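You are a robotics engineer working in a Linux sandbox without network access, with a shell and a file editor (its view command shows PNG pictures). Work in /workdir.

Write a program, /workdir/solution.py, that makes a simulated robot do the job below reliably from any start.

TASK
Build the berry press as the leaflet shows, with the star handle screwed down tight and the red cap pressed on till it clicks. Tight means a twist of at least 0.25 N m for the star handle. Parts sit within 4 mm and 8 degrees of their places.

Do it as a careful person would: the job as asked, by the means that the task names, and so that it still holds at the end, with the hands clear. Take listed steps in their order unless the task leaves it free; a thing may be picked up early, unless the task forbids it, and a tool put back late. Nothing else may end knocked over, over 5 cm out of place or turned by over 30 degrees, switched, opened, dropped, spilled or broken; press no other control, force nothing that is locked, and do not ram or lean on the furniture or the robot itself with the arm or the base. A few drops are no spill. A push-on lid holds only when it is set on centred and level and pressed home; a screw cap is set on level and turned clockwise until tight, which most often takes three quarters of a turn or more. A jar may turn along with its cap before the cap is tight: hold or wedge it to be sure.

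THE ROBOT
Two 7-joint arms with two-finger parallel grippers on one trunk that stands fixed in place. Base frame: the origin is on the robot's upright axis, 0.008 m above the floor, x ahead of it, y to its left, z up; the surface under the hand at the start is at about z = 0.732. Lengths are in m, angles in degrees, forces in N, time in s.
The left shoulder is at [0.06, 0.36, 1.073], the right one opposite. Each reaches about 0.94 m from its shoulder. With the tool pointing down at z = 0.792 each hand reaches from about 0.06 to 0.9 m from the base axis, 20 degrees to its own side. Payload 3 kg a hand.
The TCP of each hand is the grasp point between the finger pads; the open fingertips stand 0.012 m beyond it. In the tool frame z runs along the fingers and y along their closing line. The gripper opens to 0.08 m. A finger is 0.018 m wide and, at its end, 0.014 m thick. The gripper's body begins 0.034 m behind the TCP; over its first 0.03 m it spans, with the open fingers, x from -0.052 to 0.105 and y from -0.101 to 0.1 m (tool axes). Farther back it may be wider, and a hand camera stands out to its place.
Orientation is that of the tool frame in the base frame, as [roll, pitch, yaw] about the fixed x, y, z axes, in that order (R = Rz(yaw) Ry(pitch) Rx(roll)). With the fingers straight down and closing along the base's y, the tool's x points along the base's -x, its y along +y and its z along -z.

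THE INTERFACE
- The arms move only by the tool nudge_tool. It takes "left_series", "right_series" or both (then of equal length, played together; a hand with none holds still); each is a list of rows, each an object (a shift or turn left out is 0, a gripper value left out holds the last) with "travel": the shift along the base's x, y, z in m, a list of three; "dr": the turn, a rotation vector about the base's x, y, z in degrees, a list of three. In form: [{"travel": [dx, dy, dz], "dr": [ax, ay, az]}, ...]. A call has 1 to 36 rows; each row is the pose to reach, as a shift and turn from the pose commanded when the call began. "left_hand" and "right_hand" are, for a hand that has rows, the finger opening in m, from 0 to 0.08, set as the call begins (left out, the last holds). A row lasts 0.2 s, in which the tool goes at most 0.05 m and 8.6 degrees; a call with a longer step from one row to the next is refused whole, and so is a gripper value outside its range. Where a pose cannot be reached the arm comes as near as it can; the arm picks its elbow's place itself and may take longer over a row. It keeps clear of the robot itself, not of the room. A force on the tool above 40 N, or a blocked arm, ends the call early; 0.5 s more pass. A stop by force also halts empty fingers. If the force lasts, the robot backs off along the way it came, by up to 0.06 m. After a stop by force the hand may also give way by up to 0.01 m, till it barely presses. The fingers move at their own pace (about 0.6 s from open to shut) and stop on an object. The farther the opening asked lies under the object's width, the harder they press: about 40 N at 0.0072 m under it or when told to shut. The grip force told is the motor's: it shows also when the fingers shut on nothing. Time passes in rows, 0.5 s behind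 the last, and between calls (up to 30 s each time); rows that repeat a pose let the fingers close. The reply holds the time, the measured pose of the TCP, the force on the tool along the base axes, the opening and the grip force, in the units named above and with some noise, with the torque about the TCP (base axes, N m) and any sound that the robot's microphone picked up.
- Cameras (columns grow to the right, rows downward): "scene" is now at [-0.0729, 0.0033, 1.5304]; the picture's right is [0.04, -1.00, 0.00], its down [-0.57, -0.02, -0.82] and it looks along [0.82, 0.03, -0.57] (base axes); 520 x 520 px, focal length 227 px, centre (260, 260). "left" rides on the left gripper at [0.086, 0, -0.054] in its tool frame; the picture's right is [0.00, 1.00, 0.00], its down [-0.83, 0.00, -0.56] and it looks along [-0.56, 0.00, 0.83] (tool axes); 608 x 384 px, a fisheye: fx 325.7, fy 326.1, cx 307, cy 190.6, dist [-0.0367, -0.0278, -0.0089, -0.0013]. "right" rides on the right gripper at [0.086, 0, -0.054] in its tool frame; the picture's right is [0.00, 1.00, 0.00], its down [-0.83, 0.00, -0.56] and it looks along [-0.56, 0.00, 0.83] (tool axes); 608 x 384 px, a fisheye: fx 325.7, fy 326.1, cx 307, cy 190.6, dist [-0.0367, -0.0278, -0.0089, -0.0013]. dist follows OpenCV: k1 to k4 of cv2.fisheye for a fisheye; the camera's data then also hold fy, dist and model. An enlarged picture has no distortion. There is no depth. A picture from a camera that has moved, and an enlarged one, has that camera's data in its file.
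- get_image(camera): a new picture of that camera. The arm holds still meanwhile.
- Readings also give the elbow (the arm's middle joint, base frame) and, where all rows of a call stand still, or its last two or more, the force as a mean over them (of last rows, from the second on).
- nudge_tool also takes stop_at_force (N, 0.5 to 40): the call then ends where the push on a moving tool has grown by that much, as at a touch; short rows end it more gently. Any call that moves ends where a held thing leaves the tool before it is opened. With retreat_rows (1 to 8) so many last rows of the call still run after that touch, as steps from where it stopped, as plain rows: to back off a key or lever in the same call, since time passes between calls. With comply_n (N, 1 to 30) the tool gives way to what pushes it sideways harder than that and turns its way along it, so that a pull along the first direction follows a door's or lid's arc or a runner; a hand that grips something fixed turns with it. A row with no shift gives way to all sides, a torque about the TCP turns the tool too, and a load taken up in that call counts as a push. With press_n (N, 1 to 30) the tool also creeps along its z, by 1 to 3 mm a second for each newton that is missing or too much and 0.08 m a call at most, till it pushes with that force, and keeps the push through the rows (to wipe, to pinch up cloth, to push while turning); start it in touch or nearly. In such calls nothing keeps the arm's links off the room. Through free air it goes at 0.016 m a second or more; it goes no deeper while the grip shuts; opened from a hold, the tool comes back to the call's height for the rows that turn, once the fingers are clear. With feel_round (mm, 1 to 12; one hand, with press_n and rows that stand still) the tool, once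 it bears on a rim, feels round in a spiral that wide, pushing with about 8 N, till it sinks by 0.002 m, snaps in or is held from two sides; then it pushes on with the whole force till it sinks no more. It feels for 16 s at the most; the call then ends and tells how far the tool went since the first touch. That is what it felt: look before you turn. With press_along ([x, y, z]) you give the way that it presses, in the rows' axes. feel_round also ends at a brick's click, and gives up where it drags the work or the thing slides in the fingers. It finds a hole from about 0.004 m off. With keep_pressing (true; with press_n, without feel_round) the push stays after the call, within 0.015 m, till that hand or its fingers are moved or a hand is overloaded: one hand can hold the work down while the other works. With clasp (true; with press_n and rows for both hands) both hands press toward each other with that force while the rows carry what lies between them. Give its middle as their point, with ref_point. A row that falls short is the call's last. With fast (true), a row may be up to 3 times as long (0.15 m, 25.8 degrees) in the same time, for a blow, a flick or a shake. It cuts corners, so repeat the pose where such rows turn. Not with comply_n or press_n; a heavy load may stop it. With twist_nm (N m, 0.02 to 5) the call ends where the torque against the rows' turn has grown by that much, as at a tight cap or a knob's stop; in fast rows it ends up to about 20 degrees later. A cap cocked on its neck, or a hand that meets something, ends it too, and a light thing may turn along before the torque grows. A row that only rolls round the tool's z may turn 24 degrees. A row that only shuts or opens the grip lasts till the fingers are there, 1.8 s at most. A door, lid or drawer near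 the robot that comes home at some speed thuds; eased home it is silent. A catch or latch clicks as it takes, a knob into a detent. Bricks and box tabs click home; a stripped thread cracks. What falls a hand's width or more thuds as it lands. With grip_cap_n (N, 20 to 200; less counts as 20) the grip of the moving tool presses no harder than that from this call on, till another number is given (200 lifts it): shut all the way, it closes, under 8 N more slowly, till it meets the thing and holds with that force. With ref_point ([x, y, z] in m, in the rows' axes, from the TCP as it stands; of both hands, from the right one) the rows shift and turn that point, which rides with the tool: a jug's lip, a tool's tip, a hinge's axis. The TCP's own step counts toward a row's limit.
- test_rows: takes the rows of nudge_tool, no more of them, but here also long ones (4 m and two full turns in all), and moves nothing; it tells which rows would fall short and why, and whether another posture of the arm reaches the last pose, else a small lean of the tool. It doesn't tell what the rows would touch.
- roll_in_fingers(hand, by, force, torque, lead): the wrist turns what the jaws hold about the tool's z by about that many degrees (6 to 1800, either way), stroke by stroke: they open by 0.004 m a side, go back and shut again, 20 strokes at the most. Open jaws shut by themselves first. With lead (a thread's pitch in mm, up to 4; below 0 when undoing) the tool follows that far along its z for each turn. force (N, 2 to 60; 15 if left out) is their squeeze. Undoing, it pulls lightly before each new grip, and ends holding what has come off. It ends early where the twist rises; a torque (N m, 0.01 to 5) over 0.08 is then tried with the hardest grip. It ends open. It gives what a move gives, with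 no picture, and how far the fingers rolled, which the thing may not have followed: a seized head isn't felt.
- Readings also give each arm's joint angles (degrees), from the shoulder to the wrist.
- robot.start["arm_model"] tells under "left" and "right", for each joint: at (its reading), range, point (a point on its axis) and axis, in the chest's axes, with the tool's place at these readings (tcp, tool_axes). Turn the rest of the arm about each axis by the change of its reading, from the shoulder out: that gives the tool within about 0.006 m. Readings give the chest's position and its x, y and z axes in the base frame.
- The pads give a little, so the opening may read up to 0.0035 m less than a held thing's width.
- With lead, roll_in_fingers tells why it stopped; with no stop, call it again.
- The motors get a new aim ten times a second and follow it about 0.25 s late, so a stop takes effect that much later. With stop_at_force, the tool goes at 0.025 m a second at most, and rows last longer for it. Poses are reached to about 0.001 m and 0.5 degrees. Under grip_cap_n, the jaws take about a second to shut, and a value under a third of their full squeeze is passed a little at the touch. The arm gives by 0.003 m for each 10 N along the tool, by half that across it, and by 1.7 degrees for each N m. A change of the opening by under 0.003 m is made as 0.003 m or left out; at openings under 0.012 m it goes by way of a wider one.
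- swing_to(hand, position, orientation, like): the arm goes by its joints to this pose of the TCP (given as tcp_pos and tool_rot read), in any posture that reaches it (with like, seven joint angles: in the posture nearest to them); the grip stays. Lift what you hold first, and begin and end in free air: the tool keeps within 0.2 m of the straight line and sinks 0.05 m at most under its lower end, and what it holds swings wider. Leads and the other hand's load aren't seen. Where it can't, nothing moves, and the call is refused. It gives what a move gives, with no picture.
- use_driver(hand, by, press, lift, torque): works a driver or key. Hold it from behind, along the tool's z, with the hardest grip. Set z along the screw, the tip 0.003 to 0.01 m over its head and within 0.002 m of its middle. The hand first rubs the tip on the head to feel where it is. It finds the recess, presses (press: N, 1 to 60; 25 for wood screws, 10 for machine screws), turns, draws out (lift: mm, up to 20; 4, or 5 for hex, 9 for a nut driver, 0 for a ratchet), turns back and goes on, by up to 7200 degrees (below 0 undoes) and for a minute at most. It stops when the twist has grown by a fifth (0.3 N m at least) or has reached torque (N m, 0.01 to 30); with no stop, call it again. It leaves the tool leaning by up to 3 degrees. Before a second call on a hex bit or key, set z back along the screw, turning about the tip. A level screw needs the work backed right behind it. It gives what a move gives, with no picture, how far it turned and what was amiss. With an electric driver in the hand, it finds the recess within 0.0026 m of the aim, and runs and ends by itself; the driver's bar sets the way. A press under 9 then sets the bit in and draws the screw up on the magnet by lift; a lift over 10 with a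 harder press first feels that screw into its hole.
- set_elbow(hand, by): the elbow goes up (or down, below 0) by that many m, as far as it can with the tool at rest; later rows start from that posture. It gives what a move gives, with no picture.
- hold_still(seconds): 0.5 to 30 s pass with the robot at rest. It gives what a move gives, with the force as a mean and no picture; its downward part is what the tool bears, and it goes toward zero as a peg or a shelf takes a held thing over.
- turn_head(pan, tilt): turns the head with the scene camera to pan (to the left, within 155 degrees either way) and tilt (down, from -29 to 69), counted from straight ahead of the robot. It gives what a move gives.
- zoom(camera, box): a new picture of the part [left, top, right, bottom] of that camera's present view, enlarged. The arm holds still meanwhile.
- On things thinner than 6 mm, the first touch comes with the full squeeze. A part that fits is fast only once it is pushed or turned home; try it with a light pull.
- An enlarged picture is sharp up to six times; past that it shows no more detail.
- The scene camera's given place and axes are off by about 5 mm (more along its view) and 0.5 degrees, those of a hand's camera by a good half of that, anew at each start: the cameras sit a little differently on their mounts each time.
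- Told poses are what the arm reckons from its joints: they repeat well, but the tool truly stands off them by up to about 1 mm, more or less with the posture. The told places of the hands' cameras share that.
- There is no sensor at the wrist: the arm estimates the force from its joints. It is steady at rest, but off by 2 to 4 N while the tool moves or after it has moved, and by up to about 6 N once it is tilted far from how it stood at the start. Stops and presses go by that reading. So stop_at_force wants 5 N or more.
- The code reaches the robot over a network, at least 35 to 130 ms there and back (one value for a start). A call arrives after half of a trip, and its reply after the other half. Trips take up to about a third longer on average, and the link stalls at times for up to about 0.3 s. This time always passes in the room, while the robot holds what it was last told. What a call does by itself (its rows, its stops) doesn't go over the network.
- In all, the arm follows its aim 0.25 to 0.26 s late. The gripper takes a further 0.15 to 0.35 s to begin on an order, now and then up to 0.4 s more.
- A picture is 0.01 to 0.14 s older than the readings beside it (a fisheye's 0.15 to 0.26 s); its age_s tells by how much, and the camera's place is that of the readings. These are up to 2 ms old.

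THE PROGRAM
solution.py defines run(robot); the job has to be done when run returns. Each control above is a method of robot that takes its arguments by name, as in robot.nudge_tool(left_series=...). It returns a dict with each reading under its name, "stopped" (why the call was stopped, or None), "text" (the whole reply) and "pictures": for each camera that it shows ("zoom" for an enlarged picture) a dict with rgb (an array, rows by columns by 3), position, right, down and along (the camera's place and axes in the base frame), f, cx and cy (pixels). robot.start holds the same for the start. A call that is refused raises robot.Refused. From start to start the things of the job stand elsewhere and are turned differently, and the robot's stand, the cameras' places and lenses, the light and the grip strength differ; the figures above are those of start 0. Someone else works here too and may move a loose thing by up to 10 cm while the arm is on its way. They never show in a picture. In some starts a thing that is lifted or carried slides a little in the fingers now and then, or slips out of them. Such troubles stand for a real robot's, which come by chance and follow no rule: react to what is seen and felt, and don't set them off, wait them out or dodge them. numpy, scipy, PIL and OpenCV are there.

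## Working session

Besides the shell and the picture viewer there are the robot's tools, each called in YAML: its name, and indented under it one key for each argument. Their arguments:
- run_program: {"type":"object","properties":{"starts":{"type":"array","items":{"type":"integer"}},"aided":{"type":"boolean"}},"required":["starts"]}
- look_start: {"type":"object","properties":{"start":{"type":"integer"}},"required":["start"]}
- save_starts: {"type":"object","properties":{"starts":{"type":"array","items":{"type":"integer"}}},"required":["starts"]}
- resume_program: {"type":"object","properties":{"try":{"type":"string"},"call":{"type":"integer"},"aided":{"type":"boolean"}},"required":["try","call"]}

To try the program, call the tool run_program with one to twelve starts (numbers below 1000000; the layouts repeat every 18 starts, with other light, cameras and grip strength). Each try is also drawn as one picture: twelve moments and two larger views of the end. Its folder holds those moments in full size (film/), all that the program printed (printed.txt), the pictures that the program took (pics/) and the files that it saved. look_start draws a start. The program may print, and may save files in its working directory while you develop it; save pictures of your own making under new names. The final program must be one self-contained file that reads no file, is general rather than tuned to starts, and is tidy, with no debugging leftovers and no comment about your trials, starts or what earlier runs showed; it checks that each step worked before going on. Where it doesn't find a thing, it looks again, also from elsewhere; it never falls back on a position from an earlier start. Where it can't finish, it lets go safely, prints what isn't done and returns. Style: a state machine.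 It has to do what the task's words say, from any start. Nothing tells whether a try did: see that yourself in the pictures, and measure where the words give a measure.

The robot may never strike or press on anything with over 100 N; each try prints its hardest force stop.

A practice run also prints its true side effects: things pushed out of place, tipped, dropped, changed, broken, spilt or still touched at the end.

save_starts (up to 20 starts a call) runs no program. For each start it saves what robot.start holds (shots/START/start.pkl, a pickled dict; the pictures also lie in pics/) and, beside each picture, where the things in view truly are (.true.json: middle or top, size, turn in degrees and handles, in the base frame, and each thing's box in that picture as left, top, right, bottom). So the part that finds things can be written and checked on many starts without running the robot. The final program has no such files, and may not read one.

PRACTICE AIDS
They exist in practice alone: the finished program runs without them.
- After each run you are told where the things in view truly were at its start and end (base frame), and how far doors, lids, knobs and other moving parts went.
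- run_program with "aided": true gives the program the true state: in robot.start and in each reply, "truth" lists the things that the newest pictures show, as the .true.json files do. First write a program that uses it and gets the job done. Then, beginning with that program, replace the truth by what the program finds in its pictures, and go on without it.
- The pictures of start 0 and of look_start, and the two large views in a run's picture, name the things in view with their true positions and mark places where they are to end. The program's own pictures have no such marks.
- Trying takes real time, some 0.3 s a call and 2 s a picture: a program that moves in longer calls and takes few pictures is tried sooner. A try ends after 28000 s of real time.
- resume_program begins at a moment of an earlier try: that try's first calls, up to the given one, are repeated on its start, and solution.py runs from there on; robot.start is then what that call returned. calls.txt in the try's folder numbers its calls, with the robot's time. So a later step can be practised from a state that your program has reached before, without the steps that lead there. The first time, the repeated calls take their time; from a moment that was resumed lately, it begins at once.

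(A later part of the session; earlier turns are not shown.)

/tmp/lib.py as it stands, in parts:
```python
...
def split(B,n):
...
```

run_program:
  starts: [624,625,626,627,628,629]

```text
start 624: the program ran to its end; ended at 1108 s after 535 calls; force stops 0; side effects: none; picture: runs/080_start624/film.png
truly, at the start (base frame, m): berry press pan middle [0.646, 0.051, 0.842], turned -92.0 degrees; oak stave middle [0.708, 0.195, 0.802], turned -92.0 degrees; oak stave middle [0.71, 0.246, 0.802], turned -92.0 degrees; oak stave middle [0.711, 0.298, 0.802], turned -92.0 degrees; oak stave middle [0.713, 0.35, 0.802], turned -92.0 degrees; oak stave middle [0.608, 0.198, 0.802], turned -92.0 degrees; oak stave middle [0.61, 0.25, 0.802], turned -92.0 degrees; oak stave middle [0.611, 0.302, 0.802], turned -92.0 degrees; oak stave middle [0.613, 0.354, 0.802], turned -92.0 degrees; basket hoop middle [0.703, -0.13, 0.766], turned -92.0 degrees; pressing plate middle [0.672, -0.356, 0.775], turned 67.0 degrees; spacer block middle [0.51, -0.068, 0.776], turned 97.0 degrees; thrust washer middle [0.775, -0.285, 0.761], turned 178.0 degrees; star handle middle [0.546, -0.261, 0.769], turned 133.0 degrees; spindle cap middle [0.662, 0.255, 0.767], turned -72.0 degrees; press parts board middle [0.653, 0.051, 0.76], turned -92.0 degrees
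truly, at the end (base frame, m): berry press pan middle [0.647, 0.051, 0.842], turned -92.0 degrees; oak stave middle [0.613, 0.052, 0.814], turned 178.0 degrees; oak stave middle [0.692, 0.083, 0.814], turned -137.0 degrees; oak stave middle [0.66, 0.097, 0.814], turned -92.0 degrees; oak stave middle [0.627, 0.085, 0.814], turned 133.0 degrees; oak stave middle [0.705, 0.05, 0.814], turned -3.0 degrees; oak stave middle [0.625, 0.02, 0.814], turned -137.0 degrees; oak stave middle [0.69, 0.018, 0.814], turned 133.0 degrees; oak stave middle [0.657, 0.005, 0.814], turned 88.0 degrees; basket hoop middle [0.658, 0.052, 0.833], turned -61.0 degrees; pressing plate middle [0.658, 0.051, 0.808], turned 122.0 degrees; spacer block middle [0.659, 0.051, 0.851], turned -115.0 degrees; thrust washer middle [0.658, 0.05, 0.878], turned 160.0 degrees; star handle middle [0.659, 0.051, 0.895], turned -110.0 degrees; spindle cap middle [0.659, 0.051, 0.925], turned -80.0 degrees
The press is built.

start 625: the program ran to its end; ended at 1105 s after 537 calls; force stops 0; side effects: none; picture: runs/080_start625/film.png
truly, at the start (base frame, m): berry press pan middle [0.675, 0.019, 0.843], turned -93.0 degrees; oak stave middle [0.74, 0.161, 0.803], turned -93.0 degrees; oak stave middle [0.742, 0.213, 0.803], turned -93.0 degrees; oak stave middle [0.745, 0.264, 0.803], turned -93.0 degrees; oak stave middle [0.748, 0.316, 0.803], turned -93.0 degrees; oak stave middle [0.64, 0.166, 0.803], turned -93.0 degrees; oak stave middle [0.643, 0.218, 0.803], turned -93.0 degrees; oak stave middle [0.645, 0.27, 0.803], turned -93.0 degrees; oak stave middle [0.648, 0.322, 0.803], turned -93.0 degrees; basket hoop middle [0.766, -0.18, 0.767], turned -2.0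 degrees; pressing plate middle [0.754, -0.31, 0.779], turned -1.0 degrees; spacer block middle [0.658, -0.221, 0.78], turned -153.0 degrees; thrust washer middle [0.629, -0.374, 0.761], turned -78.0 degrees; star handle middle [0.627, -0.301, 0.77], turned 133.0 degrees; spindle cap middle [0.687, 0.404, 0.768], turned 93.0 degrees; press parts board middle [0.682, 0.019, 0.76], turned -93.0 degrees
truly, at the end (base frame, m): berry press pan middle [0.675, 0.019, 0.843], turned -93.0 degrees; oak stave middle [0.656, 0.053, 0.815], turned 132.0 degrees; oak stave middle [0.689, 0.064, 0.815], turned -93.0 degrees; oak stave middle [0.652, -0.012, 0.815], turned -138.0 degrees; oak stave middle [0.721, 0.049, 0.815], turned -139.0 degrees; oak stave middle [0.733, 0.015, 0.815], turned -3.0 degrees; oak stave middle [0.64, 0.021, 0.815], turned 177.0 degrees; oak stave middle [0.717, -0.016, 0.815], turned 132.0 degrees; oak stave middle [0.684, -0.027, 0.815], turned 87.0 degrees; basket hoop middle [0.686, 0.017, 0.833], turned -1.0 degrees; pressing plate middle [0.686, 0.019, 0.809], turned -4.0 degrees; spacer block middle [0.687, 0.019, 0.852], turned -149.0 degrees; thrust washer middle [0.686, 0.018, 0.879], turned 8.0 degrees; star handle middle [0.687, 0.018, 0.896], turned -176.0 degrees; spindle cap middle [0.687, 0.018, 0.926], turned 99.0 degrees
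approach: the spacer is not where it should be
The press is built.

start 626: the program ran to its end; ended at 1471 s after 677 calls; force stops 1, the hardest at 40 N; side effects: none; picture: runs/080_start626/film.png
truly, at the start (base frame, m): berry press pan middle [0.661, 0.126, 0.83], turned -94.0 degrees; oak stave middle [0.728, 0.267, 0.79], turned -94.0 degrees; oak stave middle [0.732, 0.319, 0.79], turned -94.0 degrees; oak stave middle [0.735, 0.371, 0.79], turned -94.0 degrees; oak stave middle [0.739, 0.423, 0.79], turned -94.0 degrees; oak stave middle [0.628, 0.274, 0.79], turned -94.0 degrees; oak stave middle [0.632, 0.326, 0.79], turned -94.0 degrees; oak stave middle [0.636, 0.378, 0.79], turned -94.0 degrees; oak stave middle [0.639, 0.43, 0.79], turned -94.0 degrees; basket hoop middle [0.711, -0.057, 0.754], turned -94.0 degrees; pressing plate middle [0.692, -0.254, 0.766], turned 137.0 degrees; spacer block middle [0.52, 0.01, 0.764], turned 178.0 degrees; thrust washer middle [0.644, -0.158, 0.75], turned 134.0 degrees; star handle middle [0.548, -0.218, 0.757], turned 27.0 degrees; spindle cap middle [0.806, 0.429, 0.755], turned -5.0 degrees; berry press leaflet middle [0.916, -0.138, 0.869], turned -93.0 degrees
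truly, at the end (base frame, m): berry press pan middle [0.662, 0.126, 0.83], turned -94.0 degrees; oak stave middle [0.677, 0.172, 0.802], turned -94.0 degrees; oak stave middle [0.643, 0.161, 0.802], turned 131.0 degrees; oak stave middle [0.708, 0.156, 0.802], turned -139.0 degrees; oak stave middle [0.628, 0.129, 0.802], turned -4.0 degrees; oak stave middle [0.639, 0.096, 0.802], turned 41.0 degrees; oak stave middle [0.671, 0.08, 0.802], turned 86.0 degrees; oak stave middle [0.704, 0.091, 0.802], turned -49.0 degrees; oak stave middle [0.72, 0.122, 0.802], turned -5.0 degrees; basket hoop middle [0.673, 0.127, 0.821], turned -33.0 degrees; pressing plate middle [0.673, 0.126, 0.796], turned 133.0 degrees; spacer block middle [0.673, 0.125, 0.839], turned -22.0 degrees; thrust washer middle [0.674, 0.126, 0.866], turned -170.0 degrees; star handle middle [0.674, 0.126, 0.883], turned -174.0 degrees; spindle cap middle [0.674, 0.126, 0.913], turned -6.0 degrees
insert: the stave caught on its way down
insert: the stave caught on its way down
insert: the stave caught on its way down
park: the stave needs another grip
park: the stave needs another grip
drag: the red cap had to be slid into the open
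The press is built.

start 627: the program ran to its end; ended at 1104 s after 524 calls; force stops 0; side effects: none; picture: runs/080_start627/film.png
truly, at the start (base frame, m): berry press pan middle [0.619, 0.059, 0.833], turned -90.0 degrees; oak stave middle [0.716, 0.21, 0.793], turned -83.0 degrees; oak stave middle [0.71, 0.262, 0.793], turned -83.0 degrees; oak stave middle [0.704, 0.314, 0.793], turned -83.0 degrees; oak stave middle [0.698, 0.365, 0.793], turned -83.0 degrees; oak stave middle [0.617, 0.199, 0.793], turned -83.0 degrees; oak stave middle [0.611, 0.25, 0.793], turned -83.0 degrees; oak stave middle [0.605, 0.302, 0.793], turned -83.0 degrees; oak stave middle [0.599, 0.354, 0.793], turned -83.0 degrees; basket hoop middle [0.759, -0.112, 0.757], turned -83.0 degrees; pressing plate middle [0.77, -0.279, 0.769], turned -64.0 degrees; spacer block middle [0.669, -0.349, 0.766], turned 121.0 degrees; thrust washer middle [0.602, -0.185, 0.753], turned 47.0 degrees; star handle middle [0.608, -0.107, 0.76], turned 137.0 degrees; spindle cap middle [0.566, 0.394, 0.758], turned 89.0 degrees; press parts board middle [0.683, 0.06, 0.75], turned -83.0 degrees
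truly, at the end (base frame, m): berry press pan middle [0.619, 0.059, 0.833], turned -90.0 degrees; oak stave middle [0.585, 0.06, 0.805], turned 179.0 degrees; oak stave middle [0.599, 0.092, 0.805], turned 135.0 degrees; oak stave middle [0.631, 0.106, 0.805], turned -90.0 degrees; oak stave middle [0.664, 0.092, 0.805], turned 45.0 degrees; oak stave middle [0.677, 0.059, 0.805], turned 0.0 degrees; oak stave middle [0.599, 0.027, 0.805], turned 45.0 degrees; oak stave middle [0.663, 0.026, 0.805], turned -45.0 degrees; oak stave middle [0.631, 0.013, 0.805], turned 90.0 degrees; basket hoop middle [0.631, 0.06, 0.823], turned -48.0 degrees; pressing plate middle [0.631, 0.058, 0.799], turned -49.0 degrees; spacer block middle [0.631, 0.059, 0.842], turned -166.0 degrees; thrust washer middle [0.632, 0.059, 0.869], turned 46.0 degrees; star handle middle [0.631, 0.059, 0.886], turned 135.0 degrees; spindle cap middle [0.631, 0.059, 0.916], turned 91.0 degrees
The press is built.

start 628: the program ran to its end; ended at 1218 s after 579 calls; force stops 0; side effects: none; picture: runs/080_start628/film.png
truly, at the start (base frame, m): berry press pan middle [0.692, -0.057, 0.829], turned -89.0 degrees; oak stave middle [0.745, 0.089, 0.789], turned -89.0 degrees; oak stave middle [0.744, 0.141, 0.789], turned -89.0 degrees; oak stave middle [0.743, 0.193, 0.789], turned -89.0 degrees; oak stave middle [0.742, 0.245, 0.789], turned -89.0 degrees; oak stave middle [0.645, 0.087, 0.789], turned -89.0 degrees; oak stave middle [0.644, 0.139, 0.789], turned -89.0 degrees; oak stave middle [0.643, 0.191, 0.789], turned -89.0 degrees; oak stave middle [0.642, 0.243, 0.789], turned -89.0 degrees; basket hoop middle [0.763, -0.264, 0.753], turned 124.0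 degrees; pressing plate middle [0.798, -0.45, 0.764], turned 82.0 degrees; spacer block middle [0.587, 0.06, 0.766], turned 4.0 degrees; thrust washer middle [0.568, -0.259, 0.746], turned -72.0 degrees; star handle middle [0.685, -0.462, 0.747], turned 5.0 degrees; press parts board middle [0.699, -0.057, 0.746], turned -89.0 degrees
truly, at the end (base frame, m): berry press pan middle [0.644, -0.061, 0.829], turned -88.0 degrees; oak stave middle [0.61, -0.062, 0.801], turned -178.0 degrees; oak stave middle [0.623, -0.029, 0.801], turned 139.0 degrees; oak stave middle [0.655, -0.014, 0.801], turned -88.0 degrees; oak stave middle [0.687, -0.027, 0.801], turned -133.0 degrees; oak stave middle [0.69, -0.092, 0.801], turned -43.0 degrees; oak stave middle [0.658, -0.107, 0.801], turned 92.0 degrees; oak stave middle [0.702, -0.059, 0.801], turned 2.0 degrees; oak stave middle [0.624, -0.094, 0.801], turned 47.0 degrees; basket hoop middle [0.657, -0.061, 0.819], turned 135.0 degrees; pressing plate middle [0.656, -0.06, 0.795], turned 113.0 degrees; spacer block middle [0.657, -0.06, 0.838], turned 21.0 degrees; thrust washer middle [0.656, -0.06, 0.865], turned 65.0 degrees; star handle middle [0.656, -0.06, 0.882], turned 11.0 degrees; spindle cap middle [0.656, -0.06, 0.912], turned -92.0 degrees
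approach: the spacer is not where it should be
carry: the spacer could not be lined up with its seat
The press is built.

start 629: the program ran to its end; ended at 1091 s after 533 calls; force stops 0; side effects: none; picture: runs/080_start629/film.png
truly, at the start (base frame, m): berry press pan middle [0.645, -0.096, 0.834], turned 77.0 degrees; oak stave middle [0.715, 0.057, 0.794], turned -85.0 degrees; oak stave middle [0.71, 0.108, 0.794], turned -85.0 degrees; oak stave middle [0.706, 0.16, 0.794], turned -85.0 degrees; oak stave middle [0.701, 0.212, 0.794], turned -85.0 degrees; oak stave middle [0.615, 0.048, 0.794], turned -85.0 degrees; oak stave middle [0.611, 0.1, 0.794], turned -85.0 degrees; oak stave middle [0.606, 0.151, 0.794], turned -85.0 degrees; oak stave middle [0.601, 0.203, 0.794], turned -85.0 degrees; basket hoop middle [0.748, -0.267, 0.758], turned -85.0 degrees; pressing plate middle [0.741, -0.39, 0.77], turned -72.0 degrees; spacer block middle [0.576, -0.372, 0.771], turned 101.0 degrees; thrust washer middle [0.695, -0.518, 0.745], turned -171.0 degrees; star handle middle [0.629, -0.446, 0.761], turned -166.0 degrees; spindle cap middle [0.632, 0.248, 0.759], turned -107.0 degrees; press parts board middle [0.678, -0.092, 0.751], turned -85.0 degrees
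truly, at the end (base frame, m): berry press pan middle [0.645, -0.096, 0.834], turned 77.0 degrees; oak stave middle [0.644, -0.048, 0.806], turned -103.0 degrees; oak stave middle [0.589, -0.083, 0.806], turned 167.0 degrees; oak stave middle [0.609, -0.054, 0.806], turned -58.0 degrees; oak stave middle [0.673, -0.069, 0.806], turned -148.0 degrees; oak stave middle [0.595, -0.118, 0.806], turned -148.0 degrees; oak stave middle [0.679, -0.103, 0.806], turned -13.0 degrees; oak stave middle [0.623, -0.138, 0.806], turned 77.0 degrees; oak stave middle [0.658, -0.132, 0.806], turned 122.0 degrees; basket hoop middle [0.634, -0.093, 0.824], turned -51.0 degrees; pressing plate middle [0.633, -0.094, 0.8], turned -70.0 degrees; spacer block middle [0.634, -0.093, 0.843], turned 161.0 degrees; thrust washer middle [0.634, -0.093, 0.87], turned -124.0 degrees; star handle middle [0.634, -0.093, 0.887], turned -179.0 degrees; spindle cap middle [0.634, -0.093, 0.917], turned -98.0 degrees
carry: the stave is not in the fingers
The press is built.
```

```bash
cd /workdir && cat > /tmp/chk.py <<'EOF'
import numpy as np
# start: pan(x,y,z,turn); 8 staves (x,y,z,turn); hoop, plate, spacer, washer, handle, cap (x,y,z) in mm
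D = {
612:"654 3 832 -84|620 -1 804 -173,695 41 804 -129,661 50 804 96,630 34 804 -39,712 9 804 6,637 -32 804 51,702 -24 804 -40,671 -41 804 97|666 6 823,666 5 798,667 4 841,666 4 868,666 4 885,666 4 916",
613:"693 36 837 -86|670 66 809 139,675 2 809 -131,701 83 809 -86,735 72 809 -131,659 33 809 4,751 41 809 4,740 7 809 139,709 -7 809 94|705 38 827,705 37 803,706 37 846,705 36 873,705 37 890,705 37 920",
614:"654 -10 842 174|623 13 814 130,658 24 814 -96,617 -51 814 -141,689 7 814 -141,683 -58 814 129,607 -18 814 175,699 -26 814 -6,649 -68 814 83|654 -22 832,654 -22 808,654 -22 851,653 -21 878,653 -22 895,653 -22 925",
615:"745 39 835 -92|755 -7 807 -92,788 5 807 -47,802 38 808 179,725 73 807 -47,710 40 807 178,758 85 807 -92,790 70 807 -137,723 7 807 -137|755 39 826,757 38 801,757 39 844,756 39 871,757 39 888,757 39 918",
616:"691 50 833 -93|737 80 805 -139,672 84 805 132,669 19 805 42,706 95 805 -93,657 51 805 178,749 46 805 -3,700 4 805 87,734 15 805 131|703 51 824,703 49 799,703 48 842,702 49 869,703 49 886,703 49 916",
617:"656 -30 832 -95|638 4 804 130,672 15 804 -95,633 -60 804 -140,704 -1 804 -140,697 -66 804 131,622 -27 804 -5,714 -35 804 -5,664 -77 804 85|667 -30 823,668 -31 798,667 -31 841,668 -31 868,668 -31 885,668 -31 915",
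618:"647 -11 832 -95|629 23 804 131,663 34 804 -95,623 -42 804 -140,694 18 804 -140,613 -9 804 175,705 -16 804 -5,689 -47 804 130,655 -57 804 86|659 -11 823,659 -12 798,660 -12 841,658 -12 868,659 -12 885,659 -12 915",
619:"733 86 841 -97|739 39 813 -97,773 48 813 -52,790 79 813 172,751 130 813 -98,699 91 813 173,717 121 813 -52,782 112 814 -144,709 57 813 -143|743 84 832,745 85 807,744 85 850,745 84 877,745 85 894,745 85 924",
620:"665 -36 835 -97|705 -74 807 -52,632 -31 807 172,683 8 807 -97,640 -66 807 -143,671 -83 807 -98,723 -43 807 173,649 0 807 -52,713 -9 807 38|678 -38 826,677 -37 801,677 -37 844,677 -37 871,677 -37 888,677 -37 918",
621:"698 35 829 96|722 5 801 -39,656 -3 801 -129,732 38 801 -174,640 28 801 -174,691 -13 801 -84,650 62 801 141,715 69 801 -129,681 79 801 96|686 34 819,686 33 795,686 33 838,686 33 865,686 33 882,686 33 912",
622:"733 30 830 3|735 -3 802 -86,767 12 802 -41,778 45 802 -176,698 73 802 138,686 39 802 -177,702 8 802 48,730 88 802 -87,763 76 802 -132|731 41 820,732 43 796,732 43 839,732 42 866,732 42 883,732 42 913",
623:"731 113 831 -174|696 130 803 141,727 147 803 -83,761 137 803 -129,703 66 803 -129,686 96 803 6,778 106 803 6,769 73 803 141,738 55 803 96|733 101 822,733 101 797,732 102 840,732 102 867,732 101 884,732 101 914",
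624:"647 51 842 -92|613 52 814 178,692 83 814 -137,660 97 814 -92,627 85 814 133,705 50 814 -3,625 20 814 -137,690 18 814 133,657 5 814 88|658 52 833,658 51 808,659 51 851,658 50 878,659 51 895,659 51 925",
625:"675 19 843 -93|656 53 815 132,689 64 815 -93,652 -12 815 -138,721 49 815 -139,733 15 815 -3,640 21 815 177,717 -16 815 132,684 -27 815 87|686 17 833,686 19 809,687 19 852,686 18 879,687 18 896,687 18 926",
626:"662 126 830 -94|677 172 802 -94,643 161 802 131,708 156 802 -139,628 129 802 -4,639 96 802 41,671 80 802 86,704 91 802 -49,720 122 802 -5|673 127 821,673 126 796,673 125 839,674 126 866,674 126 883,674 126 913",
627:"619 59 833 -90|585 60 805 179,599 92 805 135,631 106 805 -90,664 92 805 45,677 59 805 0,599 27 805 45,663 26 805 -45,631 13 805 90|631 60 823,631 58 799,631 59 842,632 59 869,631 59 886,631 59 916",
628:"644 -61 829 -88|610 -62 801 -178,623 -29 801 139,655 -14 801 -88,687 -27 801 -133,690 -92 801 -43,658 -107 801 92,702 -59 801 2,624 -94 801 47|657 -61 819,656 -60 795,657 -60 838,656 -60 865,656 -60 882,656 -60 912",
629:"645 -96 834 77|644 -48 806 -103,589 -83 806 167,609 -54 806 -58,673 -69 806 -148,595 -118 806 -148,679 -103 806 -13,623 -138 806 77,658 -132 806 122|634 -93 824,633 -94 800,634 -93 843,634 -93 870,634 -93 887,634 -93 917",
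}
Z = np.array([-9.5,-34,9,36,53,83])
for s,t in D.items():
    p,st,r = [np.array([[float(v) for v in x.split()] for x in g.split(',')]) for g in t.split('|')]
    p=p[0]; a=np.radians(p[3]); ax=p[:2]+12*np.array([-np.sin(a),np.cos(a)])
    d=st[:,:2]-ax; ang=np.degrees(np.arctan2(d[:,1],d[:,0]))-p[3]; k=np.round(ang/45)
    b=np.radians(k*45+p[3]); e=np.linalg.norm(np.c_[d-46*np.c_[np.cos(b),np.sin(b)],st[:,2]-p[2]+28],axis=1)
    turn=np.abs((st[:,3]-np.degrees(b)+90)%180-90)
    er=np.linalg.norm(np.c_[r[:,:2]-ax,r[:,2]-p[2]-Z],axis=1)
    print(s,'slots',len(set(k%8)),'stave max %.1f mm %.0f deg'%(e.max(),turn.max()),'rest',er.round(1))
EOF
python /tmp/chk.py; cat runs/080_start626/printed.txt; grep -n -i -E 'stop|force' runs/080_start626/calls.txt | head
```

```text
612 slots 8 stave max 1.0 mm 1 deg rest [1.8 0.7 1.1 0.3 0.3 1. ]
613 slots 8 stave max 2.2 mm 0 deg rest [1.3 0.2 1.  0.8 0.2 0.2]
614 slots 8 stave max 1.3 mm 1 deg rest [1.4 1.3 1.3 1.  0.3 0.3]
615 slots 8 stave max 1.7 mm 1 deg rest [2.1 0.6 0.4 1.1 0.4 0.4]
616 slots 8 stave max 1.0 mm 1 deg rest [1.7 0.4 1.4 1.1 0.4 0.4]
617 slots 8 stave max 0.9 mm 1 deg rest [1.5 0.1 1.  0.1 0.1 0.1]
618 slots 8 stave max 1.0 mm 1 deg rest [1.2 0.1 1.  1.  0.1 0.1]
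619 slots 8 stave max 1.6 mm 2 deg rest [2.  0.5 1.  0.5 0.5 0.5]
620 slots 8 stave max 1.3 mm 1 deg rest [1.3 0.5 0.5 0.5 0.5 0.5]
621 slots 8 stave max 1.5 mm 0 deg rest [0.6 0.7 0.7 0.7 0.7 0.7]
622 slots 8 stave max 1.0 mm 1 deg rest [1.8 1.1 1.1 0.4 0.4 0.4]
623 slots 8 stave max 1.3 mm 1 deg rest [0.9 0.7 1.  1.  0.3 0.3]
624 slots 8 stave max 1.2 mm 1 deg rest [1.8 1.1 0.4 1.2 0.4 0.4]
625 slots 8 stave max 1.1 mm 1 deg rest [1.8 1.2 0.6 1.1 0.4 0.4]
626 slots 8 stave max 1.4 mm 1 deg rest [2.1 1.3 1.  0.8 0.8 0.8]
627 slots 8 stave max 1.0 mm 1 deg rest [1.1 1.  0.  1.  0.  0. ]
628 slots 8 stave max 0.9 mm 2 deg rest [1.2 0.6 1.2 0.6 0.6 0.6]
629 slots 8 stave max 1.1 mm 0 deg rest [0.9 0.8 0.8 0.8 0.8 0.8]
insert: the stave caught on its way down
insert: the stave caught on its way down
insert: the stave caught on its way down
park: the stave needs another grip
park: the stave needs another grip
drag: the red cap had to be slid into the open
The press is built.
```

View /workdir/runs/080_start626/film.png

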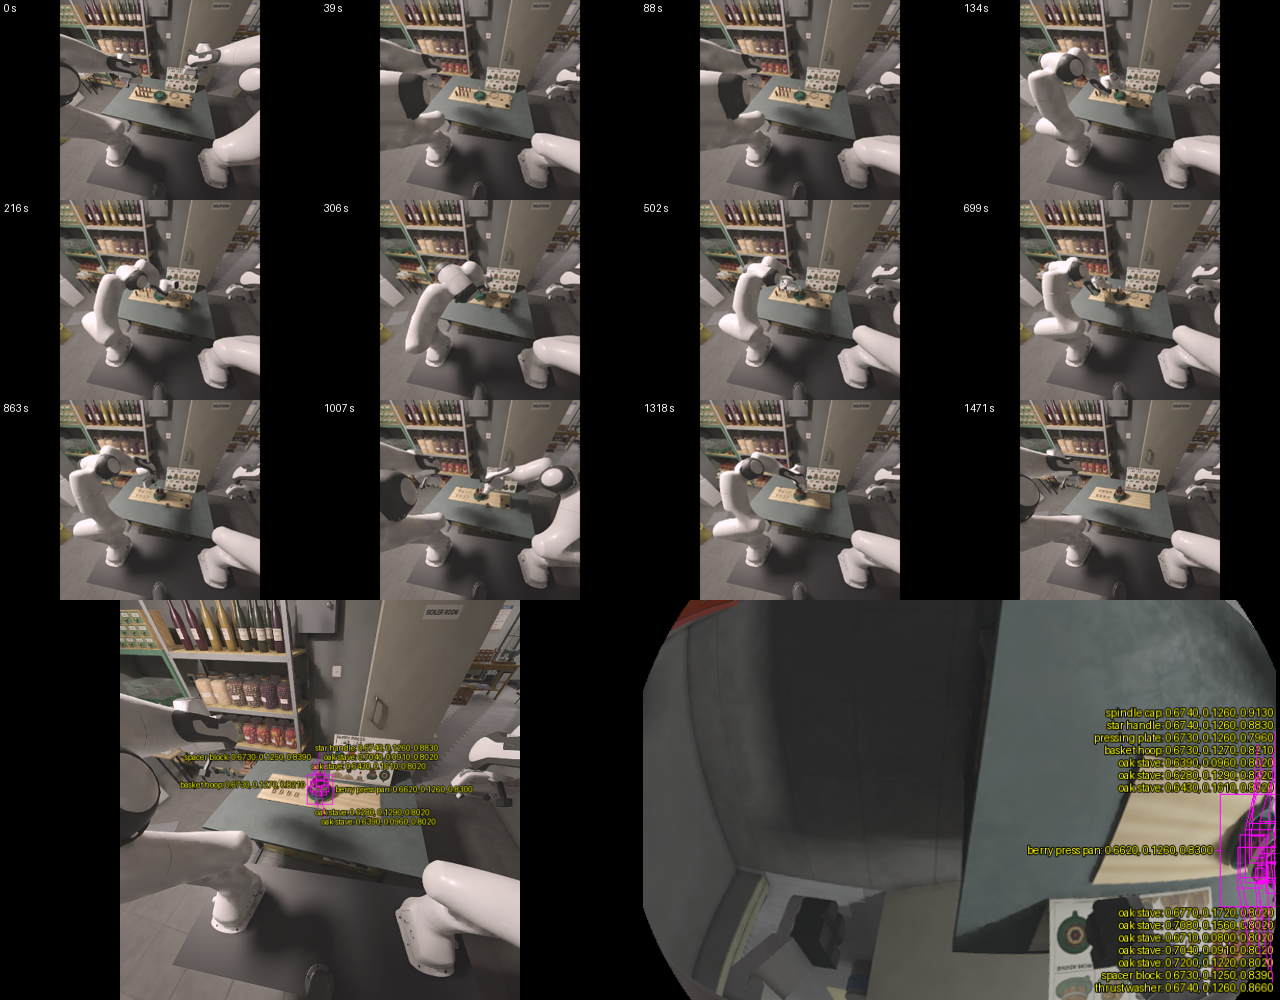

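```bash
cd /workdir && sed -n 1,420p src/h_build.py
```

```text
# ---------------------------------------------------------- the state machine

HOVER = 0.05        # how far above a grip the hand waits
MARGIN = 0.010      # how far above its guide a part waits
LET_GO = 0.007      # how much wider than a part the fingers let go of it
SQUEEZE = 0.006     # how far the hands aim into a hoop that they clasp
TIGHT = 0.42        # the twist that the handle is given, in N m


def clasping(heading, lean):
    """A half-open hand beside the hoop, with a corner of each fingertip on the middle of its wall."""
    tool = leaning(heading, lean)
    corners = carry(tool, lattice((-0.009, 0.009), [0], [FINGERTIP]))
    wall = np.sqrt(HOOP.shape.high[0] ** 2 - (HALF_OPEN / 2) ** 2)
    return placed(tool, [wall, 0, 0] - corners[corners[:, 0].argmin()])


def squeezing(clasp, depth):
    """A clasp that aims into the hoop's wall."""
    return nudged(clasp, -depth * unit(clasp[:3, 3] * [1, 1, 0]))


def pushing(clasp):
    """A clasp moved up, so that the fingertips' slanted ends bear on the hoop's rim."""
    return nudged(clasp, HOOP.shape.high[2] * UP + 0.006 * clasp[:3, 0] * np.sign(clasp[2, 0]))


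CLASPS = [clasping(0, -26), clasping(0, -38), clasping(180, 50)]


class Build:
    """Each state is a method that does one step, checks it and returns the next state."""

    TRIES = 20

    def __init__(self, robot):
        self.link = Link(robot)
        self.scene = Scene(self.link)
        self.arms = [Arm(self.link, side) for side in ("left", "right")]
        self.part = self.hold = self.grasp = None
        self.fallback, self.setbacks, self.failed_state, self.failed_holds = self.survey, 0, None, []

    def run(self):
        state = self.survey
        while state:
            try:
                state = state()
            except Trouble as trouble:
                print(f"{state.__name__}: {trouble}")
                self.failed_state = state
                self.setbacks += 3 - self.setbacks % 3 if "passed its limit" in str(trouble) else 1
                state = self.recover if self.setbacks < self.TRIES else self.give_up

    # Helpers

    def use(self, arm):
        for other in self.arms:
            if other is not arm:
                other.go_home(self.scene.obstacles())
        self.arm = arm or self.arm

    def look_at(self, part, like, *asides):
        top = part.place + UP * (part.skin[:, 2].max() - part.place[2] + MM)
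        self.arm.go_look(top, 0.12 + part.shape.size / 2.5, like, self.scene.obstacles(), asides)
        return self.arm.view()

    def look_over(self, point):
        """Two wide views of what lies round a point, by the nearer arm; from other sides after setbacks."""
        self.use(min(self.arms, key=lambda arm: norm(point - arm.linkage.shoulder)))
        target, views = np.r_[point[:2], self.scene.bench.place[2] + 0.05], []
        for side in ((-60, 60), (-90, 10), (-10, 90))[self.setbacks // 2 % 3]:
            like = leaning(bearing(point - self.arm.linkage.shoulder) + side, 56)
            self.arm.go_look(target, 0.25, like, self.scene.obstacles())
            views.append(self.arm.view())
        return views

    def measure(self, part, views, travel, spin):
        """Fit a part to the views. If they don't show it, it counts as lost."""
        scene, expected = self.scene, part.pose
        if part.kind is CAP:  # it looks much alike standing and lying, so every way up is tried
            part.pose, part.last_seen = None, expected
            scene.search_nearby(CAP, views[-2:], expected[:3, 3])
        share = 0 if part.pose is None else fit(Doubt(part, travel, spin), views, scene.things())
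        least = 0.85 * part.kind.clarity
        if share and scene.is_on(part):  # a stave's neighbours share its edges, and the basket shades the plate
            least = {STAVE: STAVE.clarity, PLATE: PLATE.clarity / 3}.get(part.kind, least)
        if share < least:
            part.lose(expected)
            raise Trouble(f"the {part.kind.name} is not where it should be")

    def check_seat(self, part, fall=0.0):
        """Look at a part that may have fallen some way towards its seat, and tell its misfit."""
        part.pose = raised(part.pose, -0.7 * fall)
        views = [self.look_at(part, self.arm.pose, aside) for aside in (-20, 20)]
        self.scene.track_pan(views)
        self.measure(part, views, (2, 2, 2 + 0.4 * fall / MM), (5, 5, 20 if part.kind is HANDLE else 2))
        return self.scene.misfit(part)

    def pick_stance(self, arm, part, hold):
        tools = [part.pose @ turned @ hold.tool for turned in part.kind.turns]
        return arm.stance(tools, hold.opening, self.scene.obstacles(part), MM * np.arange(4), HOVER)

    def put_stance(self, arm, part, hold, limit=np.inf):
        """The stance in which a part gets to the seat below it, or else to the first that its hold allows."""
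        kind, obstacles = part.kind, self.scene.obstacles(part)
        seats = [self.scene.pan.pose @ seat for seat in self.scene.free_seats(part)]
        if arm.load:
            seats.sort(key=lambda seat: norm((seat - arm.pose @ arm.load.pose)[:2, 3]) > 0.015)
        for seat in seats:
            tools = [seat @ turned @ hold.tool for turned in kind.turns]
            stance = arm.stance(tools, hold.width + LET_GO, obstacles, spaced(kind.proud + MM, kind.drop, 1.5 * MM),
                                kind.entry + MARGIN, limit)
            if stance:
                return stance
        return Stance()

    def park_stance(self, stands, arm, part, hold, limit=np.inf):
        """The stance in which a part is put down on one of some stands, to be taken anew."""
        tools = [stand @ turned @ hold.tool for stand in stands for turned in part.kind.turns]
        return arm.stance(tools, hold.width + LET_GO, self.scene.obstacles(part), MM * np.arange(1, 9), HOVER, limit)

    def distrust(self, hold):
        """How much a hold is like those that have just failed."""
        changes = (change(hold.tool, failed.tool) for failed in self.failed_holds)
        return sum(np.exp(-norm(travel) / 0.04 - norm(spin)) for travel, spin in changes)

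    def choose(self, part):
        """The arm, hold and grasp that get a part to its seat most easily, or else to a handier place."""
        grasps = cache(lambda arm, hold: self.pick_stance(arm, part, hold))
        goals = [self.put_stance, *(partial(self.park_stance, stands) for stands in self.scene.stands(part.kind))]
        easiest_first = sorted(part.kind.holds, key=lambda hold: hold.cost)
        least, choice = np.inf, None
        for (detour, goal_stance), hold in product(enumerate(goals), easiest_first):
            for arm in self.arms:
                cost = 15 * detour + hold.cost + 0.7 * (arm is not self.arm)
                if cost < least:
                    cost += self.distrust(hold) ** 3 + grasps(arm, hold).cost
                if cost < least:
                    cost += goal_stance(arm, part, hold, least - cost).cost
                if cost < least:
                    least, choice = cost, (arm, hold, grasps(arm, hold))
        return choice

    def plan(self, part):
        choice = self.choose(part)
        if not choice:
            raise Trouble(f"there is no way to take the {part.kind.name}")
        arm, self.hold, self.grasp = choice
        self.use(arm)

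    def hover_pose(self, tool):
        """Where the open fingers wait before they go down on both sides of a part."""
        return nudged(tool, HOVER * unit(UP - tool[2, 1] * tool[:3, 1]))

    def take(self, part, tool, hold):
        """Go down from the hover, and close the fingers on a part."""
        self.arm.move(nudged(tool, 0.6 * change(tool, self.hover_pose(tool))[0]), hold.opening)
        if self.arm.lower(tool) > 3 * MM:
            raise Trouble(f"the hand met something on its way to the {part.kind.name}")
        self.arm.grip(0)
        self.check_grip(part, hold.width)

    def check_grip(self, part, width):
        if not self.arm.grips(width):
            raise Trouble(f"the {part.kind.name} is not in the fingers")

    def check_load(self):
        """See how the part sits in the fingers. Gives the view and the part as it hangs there."""
        arm, things = self.arm, self.scene.things()
        self.check_grip(self.part, self.hold.width)
        view = arm.view()
        still, slid, swung = (Thing(arm.load.shape, arm.pose @ arm.load.pose) for _ in range(3))
        shares = {still: fit(Doubt(still, (1, 0.4, 1), 0.4, arm.pose), [view], things) + 0.06,
                  slid: fit(Doubt(slid, (4, 0.4, 4), (1, 8, 1), arm.pose), [view], things),
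                  swung: fit(Doubt(swung, (5, 1, 5), 14, arm.pose), [view], things) - 0.12}
        held = max(shares, key=shares.get)
        if shares[held] < 0.4:
            raise Trouble(f"the {self.part.kind.name} is not to be made out in the fingers")
        arm.load.pose = inv(arm.pose) @ held.pose
        self.hold = Hold(inv(arm.load.pose), self.hold.width, 0)
        return view, held

    def set_down(self, stance, entry):
        """Lower the part and let go of it, if it gets down to where it is guided."""
        part, arm = self.part, self.arm
        self.link.sounds.clear()
        guided = entry - stance.lift - 5 * MM
        short = arm.lower(stance.tool)
        if short > guided and part.kind is STAVE:
            arm.follow([arm.pose] * 2, press_n=8, feel_round=5, press_along=(-UP).tolist())
            short = arm.pose[2, 3] - stance.tool[2, 3]
        elif guided > short > 3 * MM:
            short = arm.lower(stance.tool, 12)
        self.check_grip(part, self.hold.width)
        if short > max(guided, 1.5 * MM):
            arm.move(raised(arm.pose, MARGIN))
            raise Trouble(f"the {part.kind.name} caught on its way down")
        part.pose, arm.load = arm.pose @ arm.load.pose, None
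        arm.grip(self.hold.width + LET_GO)
        arm.move(raised(arm.pose, HOVER), step=SLOW)

    def take_stock(self):
        """Take the hands away and see with the head camera what has moved."""
        self.use(None)
        view = self.scene.overview()
        if not self.scene.track_pan([view]):
            self.scene.find_pan(view)
        missed = self.part and self.part.pose is None and self.part.last_seen is not None
        self.scene.take_stock(view, self.part if missed else None)

    def stand_over(self, tools, opening, *touched, lifts=(0,)):
        """Hover over the easiest of some poses. Gives that pose."""
        obstacles = self.scene.obstacles(*touched)
        stances = {arm: arm.stance(tools, opening, obstacles, lifts, HOVER) for arm in self.arms}
        arm = min(stances, key=lambda arm: stances[arm].cost + 0.5 * (arm is not self.arm))
        if not stances[arm]:
            raise Trouble("neither arm gets there")
        self.use(arm)
        arm.travel(raised(stances[arm].tool, HOVER), stances[arm].joints, self.scene.obstacles(), opening)
        return stances[arm].tool

    def clasp_stances(self, pose):
        """For each arm its stance, on opposite sides of the hoop; the arm that is at the press comes first.

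        The hands level the hoop best at its highest and its lowest side. After setbacks they keep
        more to its left and right, where the arms are least in each other's way.
        """
        obstacles, choices = self.scene.obstacles(*self.scene.mounted()), {}
        arms = sorted(self.arms, key=lambda arm: arm is not self.arm)
        for skew in range(-45, 46, 15):
            heading = 90 + skew - bearing(pose[:3, 0])
            sides = {arm: pose @ turn("z", heading + 180 * (arm.side == "right")) for arm in arms}
            stances = {arm: arm.stance(sides[arm] @ CLASPS, HALF_OPEN, obstacles, [0], HOVER) for arm in arms}
            slopes = sides[self.arm][2, :2]
            sideways = abs(slopes[1]) / (norm(slopes) + 0.03)
            crowding = self.setbacks * (skew / 30) ** 2
            choices[sum(stance.cost for stance in stances.values()) + 2 * sideways + crowding] = stances
        if np.isinf(min(choices)):
            raise Trouble("the hands do not both get to the hoop")
        return choices[min(choices)]

    def work_both_hands(self, hoop, start, path):
        """Clasp the hoop, which is at `start`, from two sides, and lead each hand along the path of its clasp."""
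        series = {}
        for arm, stance in self.clasp_stances(start).items():
            tools = path(inv(start) @ stance.tool)
            things = self.scene.things() + [other.hand for other in self.arms if other is not arm]
            arm.travel(raised(tools[0], HOVER), stance.joints, Obstacles(self.scene.bench, things), HALF_OPEN)
            arm.move(tools[0], step=0.008)
            count = 35 // (len(tools) - 1)
            series |= arm.rows([nudged(first, *np.multiply(change(first, second), min(row / (count - 1), 1)))
                                for first, second in zip(tools, tools[1:]) for row in range(1, count + 1)])
        self.link.call("nudge_tool", **series)
        for arm in self.arms:
            arm.move(raised(arm.pose, HOVER), step=SLOW)
        self.use(self.arm)

    def check_hoop(self, slack):
        """Look at the hoop, which may hang anywhere along the staves. Tells whether it is in its place."""
        hoop = self.scene.first(HOOP)
        hoop.pose = raised(self.scene.pan.pose @ hoop.seat, HOOP.drop)
        beside, above, lean = self.check_seat(hoop, HOOP.drop)
        hoop.done = np.hypot(beside, above) < slack and lean < 4
        return hoop.done

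    def hardship(self, pans):
        """For each pose of the pan, the strain of the hardest reach that building on it takes."""
        def easiest(arm, tools):
            poses = (np.array(pans)[:, None] @ tools).reshape(-1, 4, 4)
            return arm.linkage.solve(poses)[1].reshape(len(pans), -1).min(1)
        left, right = self.arms
        upright = [shift(z=0.23) @ turned @ leaning(0, 0) for turned in turns(3)]
        plate = [shift(z=0.21) @ turned @ PLATE.holds[0].tool for turned in turns(8)]
        staves = [[seat @ turned @ STAVE.holds[0].tool for turned in turns(2)] for seat in STAVE.seats]
        jobs = [np.minimum(easiest(left, tools), easiest(right, tools) + 5) for tools in staves]
        jobs += [easiest(right, plate), np.minimum(easiest(left, upright), easiest(right, upright))]
        return np.max(jobs, 0)

    def best_stand(self):
        """Where on the board the pan is easy to work on and clear of the next part, without moving it needlessly."""
        scene, pan = self.scene, self.scene.pan
        clutter = scene.obstacles(pan, *scene.mounted()).points[:-1]
        stands, costs = [pan.pose], [-0.8]
        for spot in carry(scene.bench.pose, lattice(spaced(-0.08, 0.04, 0.01), spaced(-0.08, 0.06, 0.01), [0])):
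            stand = placed(pan.pose, [*spot[:2], pan.place[2]])
            room = min(Thing(PAN.shape, pose).gap(clutter).min() for pose in through([pan.pose, stand], 0.02))
            if room > 6 * MM:
                stands.append(stand)
                costs.append(4 * norm(spot - pan.place) + 10 * (0.03 - room))
        if self.part:
            costs = costs + 150 * np.maximum(0.13 - cdist(np.array(stands)[:, :3, 3], self.part.skin).min(1), 0)
        return stands[np.argmin(self.hardship(stands) + costs)]

    # States: getting ready

    def survey(self):
        if self.scene.bench.pose is not None:
            self.use(None)
        for arm in self.arms:
            arm.move(arm.home)
        view = self.scene.overview()
        self.scene.find_pan(view)
        self.scene.find_board(view)
        return self.calibrate

    def calibrate(self):
        """Look at the pan from all round, to learn its place and how the cameras sit."""
        scene, views = self.scene, []
        for arm in self.arms:
            ahead = bearing(scene.pan.place - arm.linkage.shoulder)
            for heading, lean in (-80, 0), (-35, 72), (35, 72), (80, 0):
                arm.go_look(scene.pan.place + 0.06 * UP, 0.26, leaning(ahead + heading, lean), scene.obstacles())
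                views.append(arm.view())
            arm.go_home(scene.obstacles())
        overview = scene.overview()
        if calibrate(scene.pan, [overview, *views], scene.things()) < PAN.clarity + 0.12 - 0.04 * min(self.setbacks, 3):
            raise Trouble("the views of the pan do not agree")
        scene.orient_pan(views)
        scene.find_board(overview)
        scene.find_leaflet([scene.glance(), overview])
        scene.take_stock(overview)
        self.fallback = self.arrange
        return self.arrange

    def arrange(self):
        """Slide the heavy pan by its spindle, if its slots are out of easy reach or a part lies too close to it."""
        scene, pan, (hold,) = self.scene, self.scene.pan, PAN.holds
        stand = self.best_stand()
        if stand is pan.pose:
            return self.drag if self.part else self.next_part
        tools = [pan.pose @ turned @ hold.tool for turned in PAN.turns]
        tool = self.stand_over(tools, hold.opening, lifts=spaced(0, 0.06, 0.005))
        expected = pan.place
        if not scene.track_pan([self.arm.view()]) or norm(pan.place - expected) > 4 * MM:
            self.take_stock()
            raise Trouble("the pan is not where it was")
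        self.take(pan, tool, hold)
        start = self.arm.pose
        self.arm.move(nudged(start, stand[:3, 3] - pan.place + 2 * MM * UP), step=0.003)
        scene.move_pan(nudged(pan.pose, change(start, self.arm.pose)[0] * [1, 1, 0]))
        self.arm.grip(hold.opening)
        self.arm.move(raised(self.arm.pose, pan.place[2] + 0.2 - start[2, 3]))
        views = [self.look_at(pan, self.arm.pose, aside) for aside in (-15, 15)]
        scene.track_pan(views)
        scene.orient_pan(views, (0, -45, 45))  # the spindle may have turned in the fingers
        if not scene.track_pan(views):
            self.take_stock()
        if np.isinf(self.hardship([pan.pose])[0]):
            raise Trouble("the pan is still out of reach")
        return self.next_part

    # States: one part after the other

    def next_part(self):
        """Go on in the leaflet's order. Of the staves, take one that has fallen, or else the handiest."""
        def effort(part):
            if part.pose is None or part.kind is not STAVE:
                return np.inf
            if not part.is_upright:
                return 0 if self.choose(part) else 100
            return min(99, *(self.pick_stance(arm, part, part.kind.holds[0]).cost for arm in self.arms))
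        self.fallback = self.find
        due = [part for part in self.scene.parts if not part.done]
        if not due:
            return self.finish
        self.part = part = min((part for part in due if part.kind is due[0].kind), key=effort)
        if part.pose is None:
            return self.find
        if part.mounted:
            return {HOOP: self.settle, HANDLE: self.screw, CAP: self.press}[part.kind]
        if self.scene.is_on(part):
            return self.inspect
        if self.scene.is_over_pan(part):
            return self.approach if self.choose(part) else self.drag
        if not self.choose(part):
            return self.arrange
        return self.count_staves if part.kind in (HOOP, PLATE) else self.approach

    def count_staves(self):
        """Look straight down into the basket, to see that no stave has been knocked or pulled out."""
        scene = self.scene
        self.plan(self.part)
        view = self.look_at(scene.pan, leaning(bearing(self.grasp.tool[:3, 0]), CAMERA_LEAN), 0)
        for stave in scene.doubtful_staves(view) if scene.track_pan([view]) else ():
            self.check_seat(stave)
            if not scene.is_on(stave):
                stave.lose(stave.pose)
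                raise Trouble("a stave has left its slot")
        return self.approach

    def find(self):
        """See what has moved. Look for lost parts where they were last, then all over the table."""
        scene, kind = self.scene, self.part.kind
        self.take_stock()
        places = list(carry(scene.bench.pose, lattice((0.1, -0.16), (0.13, -0.13, 0.39, -0.39), [0])))
        for part in scene.lost(kind):
            if part.last_seen is not None:
                last = part.last_seen[:3, 3]
                places = [last] + sorted(places, key=lambda place: norm(place - last))
        hunches = {}
        for place in places:
            if scene.lost(kind):
                hunches |= scene.search_nearby(kind, self.look_over(place), place)
        if all(part.mounted or part.pose is None for part in scene.parts if part.kind is kind) and scene.lost(kind):
            if not hunches or self.setbacks < 2:
                raise Trouble(f"the {kind.name} is not to be seen")
            scene.lost(kind)[0].pose = max(hunches, key=hunches.get).pose
        return self.next_part

    def drag(self):
        """Slide a part that no grip gets to into the open, under the shut fingertips."""
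        part, start = self.part, self.part.pose
        top = shift(*part.place[:2], part.skin[:, 2].max() + FINGERTIP + 2 * MM)
        part.lose(start)
        tool = self.stand_over([top @ leaning(*angles) for angles in product(range(0, 360, 15), (0, -20, 40))], 0)
        obstacles, slides = self.scene.obstacles(), [np.zeros(3)]
        least = min(Thing(part.shape, start).gap(obstacles.points).min(), 0) - 1.5 * MM
        for heading in range(0, 360, 10):
            for slide in spaced(np.zeros(3), polar(0.08, heading), 0.005):
```

```bash
cd /workdir && cmp solution.py runs/080_start629/solution.py && cmp solution.py runs/078_start612/solution.py && echo same; grep -n -E '^(import|from) ' solution.py; grep -n -i -E 'truth|open\(|pickle|imwrite|imread|\.save|np\.load|debug|TODO|trial|start [0-9]|sleep' solution.py; grep -n 'print(' solution.py; sed -n 1,25p solution.py; sed -n '/def screw/,/def recover/p' solution.py
```

```text
same
10:from copy import copy
11:from dataclasses import dataclass
12:from functools import cache, partial
13:from itertools import combinations, compress, islice, product
15:import cv2
16:import numpy as np
17:from numpy.linalg import inv, norm
18:from scipy.spatial import ConvexHull, KDTree
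19:from scipy.spatial.distance import cdist
20:from scipy.spatial.transform import Rotation
1080:            for trial in (Thing(PAN.shape, self.pan.pose @ turned) for turned in facing((-20, 0, 20))):
1081:                shares[trial] = fit(Doubt(trial, (10, 10, 0.5), (0.01, 0.01, 7)), views, others) - 0.08
1138:    def is_credible(self, kind, trial, views):
1140:        rays = [(view.eye, trial.place - view.eye) for view in views]
1142:        core = (trial.skin + trial.place) / 2
1143:        return (all(norm(thing.place - trial.place) > 0.012 for thing in self.things())
1144:                and trial.gap(self.obstacles(self.rack).points).min() > -3.5 * MM
1145:                and (self.bench.gap(behind).min() > 0 or self.bench.gap(trial.skin + 0.03 * UP).min() > 0.02)
1160:        for trial in (Thing(kind.shape, pose) for pose in poses):
1161:            shares[trial] = fit(Doubt(trial, (4, 4, 2 * len(views)), spin), views, self.things())
1162:        for trial in sorted(shares, key=shares.get, reverse=True):
1163:            sunk = -Thing(GROUND, self.bench.pose).gap(trial.skin).min(initial=0)
1164:            if self.lost(kind) and sunk < 5.5 * MM and self.is_credible(kind, trial, views):
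1165:                trial.pose = nudged(trial.pose, sunk * unit(views[0].eye - trial.place))
1166:                if shares[trial] > kind.clarity + 0.08:
1167:                    self.lost(kind)[0].pose = trial.pose
1168:                elif shares[trial] > 0.85 * kind.clarity:
1169:                    hunches[trial] = shares[trial]
1189:                trial, others = Thing(part.shape, part.pose), self.things(part)
1190:                if len(view.edges(trial, others)) > 40 and fit(Doubt(trial, 2, 1), [view], others) < 0.5:
1281:                print(f"{state.__name__}: {trouble}")
1829:        print("The press is built.")
1862:                print(trouble)
1863:        print("Not done:", ", ".join(part.kind.name for part in self.scene.parts if not part.done) or "the last look")
"""Build the berry press: staves, hoop, plate, spacer, washer, star handle, cap.

Every part is known by its shape. The head camera finds it roughly and a hand
camera fits the shape to the picture's edges: where the part lies, how it sits
in the fingers, and whether it ended in its place. Grips and paths are chosen
against the arms' reach and a model of everything seen so far. The class Build
at the end is the state machine. Lengths are in m, angles in degrees, and poses
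are 4 x 4 matrices in the base frame unless said otherwise.
"""
from copy import copy
from dataclasses import dataclass
from functools import cache, partial
from itertools import combinations, compress, islice, product

import cv2
import numpy as np
from numpy.linalg import inv, norm
from scipy.spatial import ConvexHull, KDTree
from scipy.spatial.distance import cdist
from scipy.spatial.transform import Rotation

MM = 0.001
UP = np.array([0.0, 0.0, 1.0])


    def screw(self):
        part, pan, hold = self.part, self.scene.pan, HANDLE.holds[0]
        upright = shift(*pan.place[:2], part.place[2] + 5 * MM) @ turn("z", bearing(part.pose[:3, 0]))
        tool = self.stand_over([upright @ turned @ leaning(0, 0) for turned in turns(6)], hold.opening, part)
        self.take(part, tool, hold)
        for _ in range(6):
            reply = self.link.call("roll_in_fingers", hand=self.arm.side, by=720, force=30, torque=TIGHT, lead=1.25)
            if reply["stopped"]:
                break
            self.arm.move(shift(*pan.place[:2], self.arm.pose[2, 3]) @ leaning(bearing(self.arm.pose[:3, 0]), 0))
        self.arm.move(raised(self.arm.pose, HOVER), WIDE_OPEN, step=0.01)
        above = self.check_seat(part, self.scene.misfit(part)[1])[1]
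        if "torque asked for" not in (reply["stopped"] or "") or above > 3.5 * MM:
            raise Trouble("the star handle is not down tight")
        part.done = True
        return self.next_part

    def press(self):
        part, pan = self.part, self.scene.pan
        top = pan.pose @ part.seat @ shift(z=CAP.shape.high[2] + CAP.proud + FINGERTIP)
        tool = self.stand_over([top @ turned @ leaning(0, 0) for turned in turns(12)], 0, part, pan)
        self.arm.lower(raised(tool, 2 * MM))
        free = self.arm.reading("contact_force")[2]
        for _ in range(14):
            clicked = any("snap" in sound or "click" in sound for sound in self.link.sounds)
            if clicked or self.arm.reading("contact_force")[2] - free > 32:
                break
            self.arm.move(raised(self.arm.pose, -1.5 * MM))
        self.arm.move(raised(self.arm.pose, HOVER))
        if self.check_seat(part)[1] > 3 * MM or not clicked:
            raise Trouble("the red cap has not clicked home")
        part.done = True
        return self.next_part

    # States: ends and mishaps

    def finish(self):
        """See that the hoop has kept its place, and take the hands away."""
        if not self.check_hoop(MM * min(2.8 + 0.3 * self.setbacks, 3.4)):
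            raise Trouble("the hoop has shifted")
        self.use(None)
        print("The press is built.")

    def recover(self):
```

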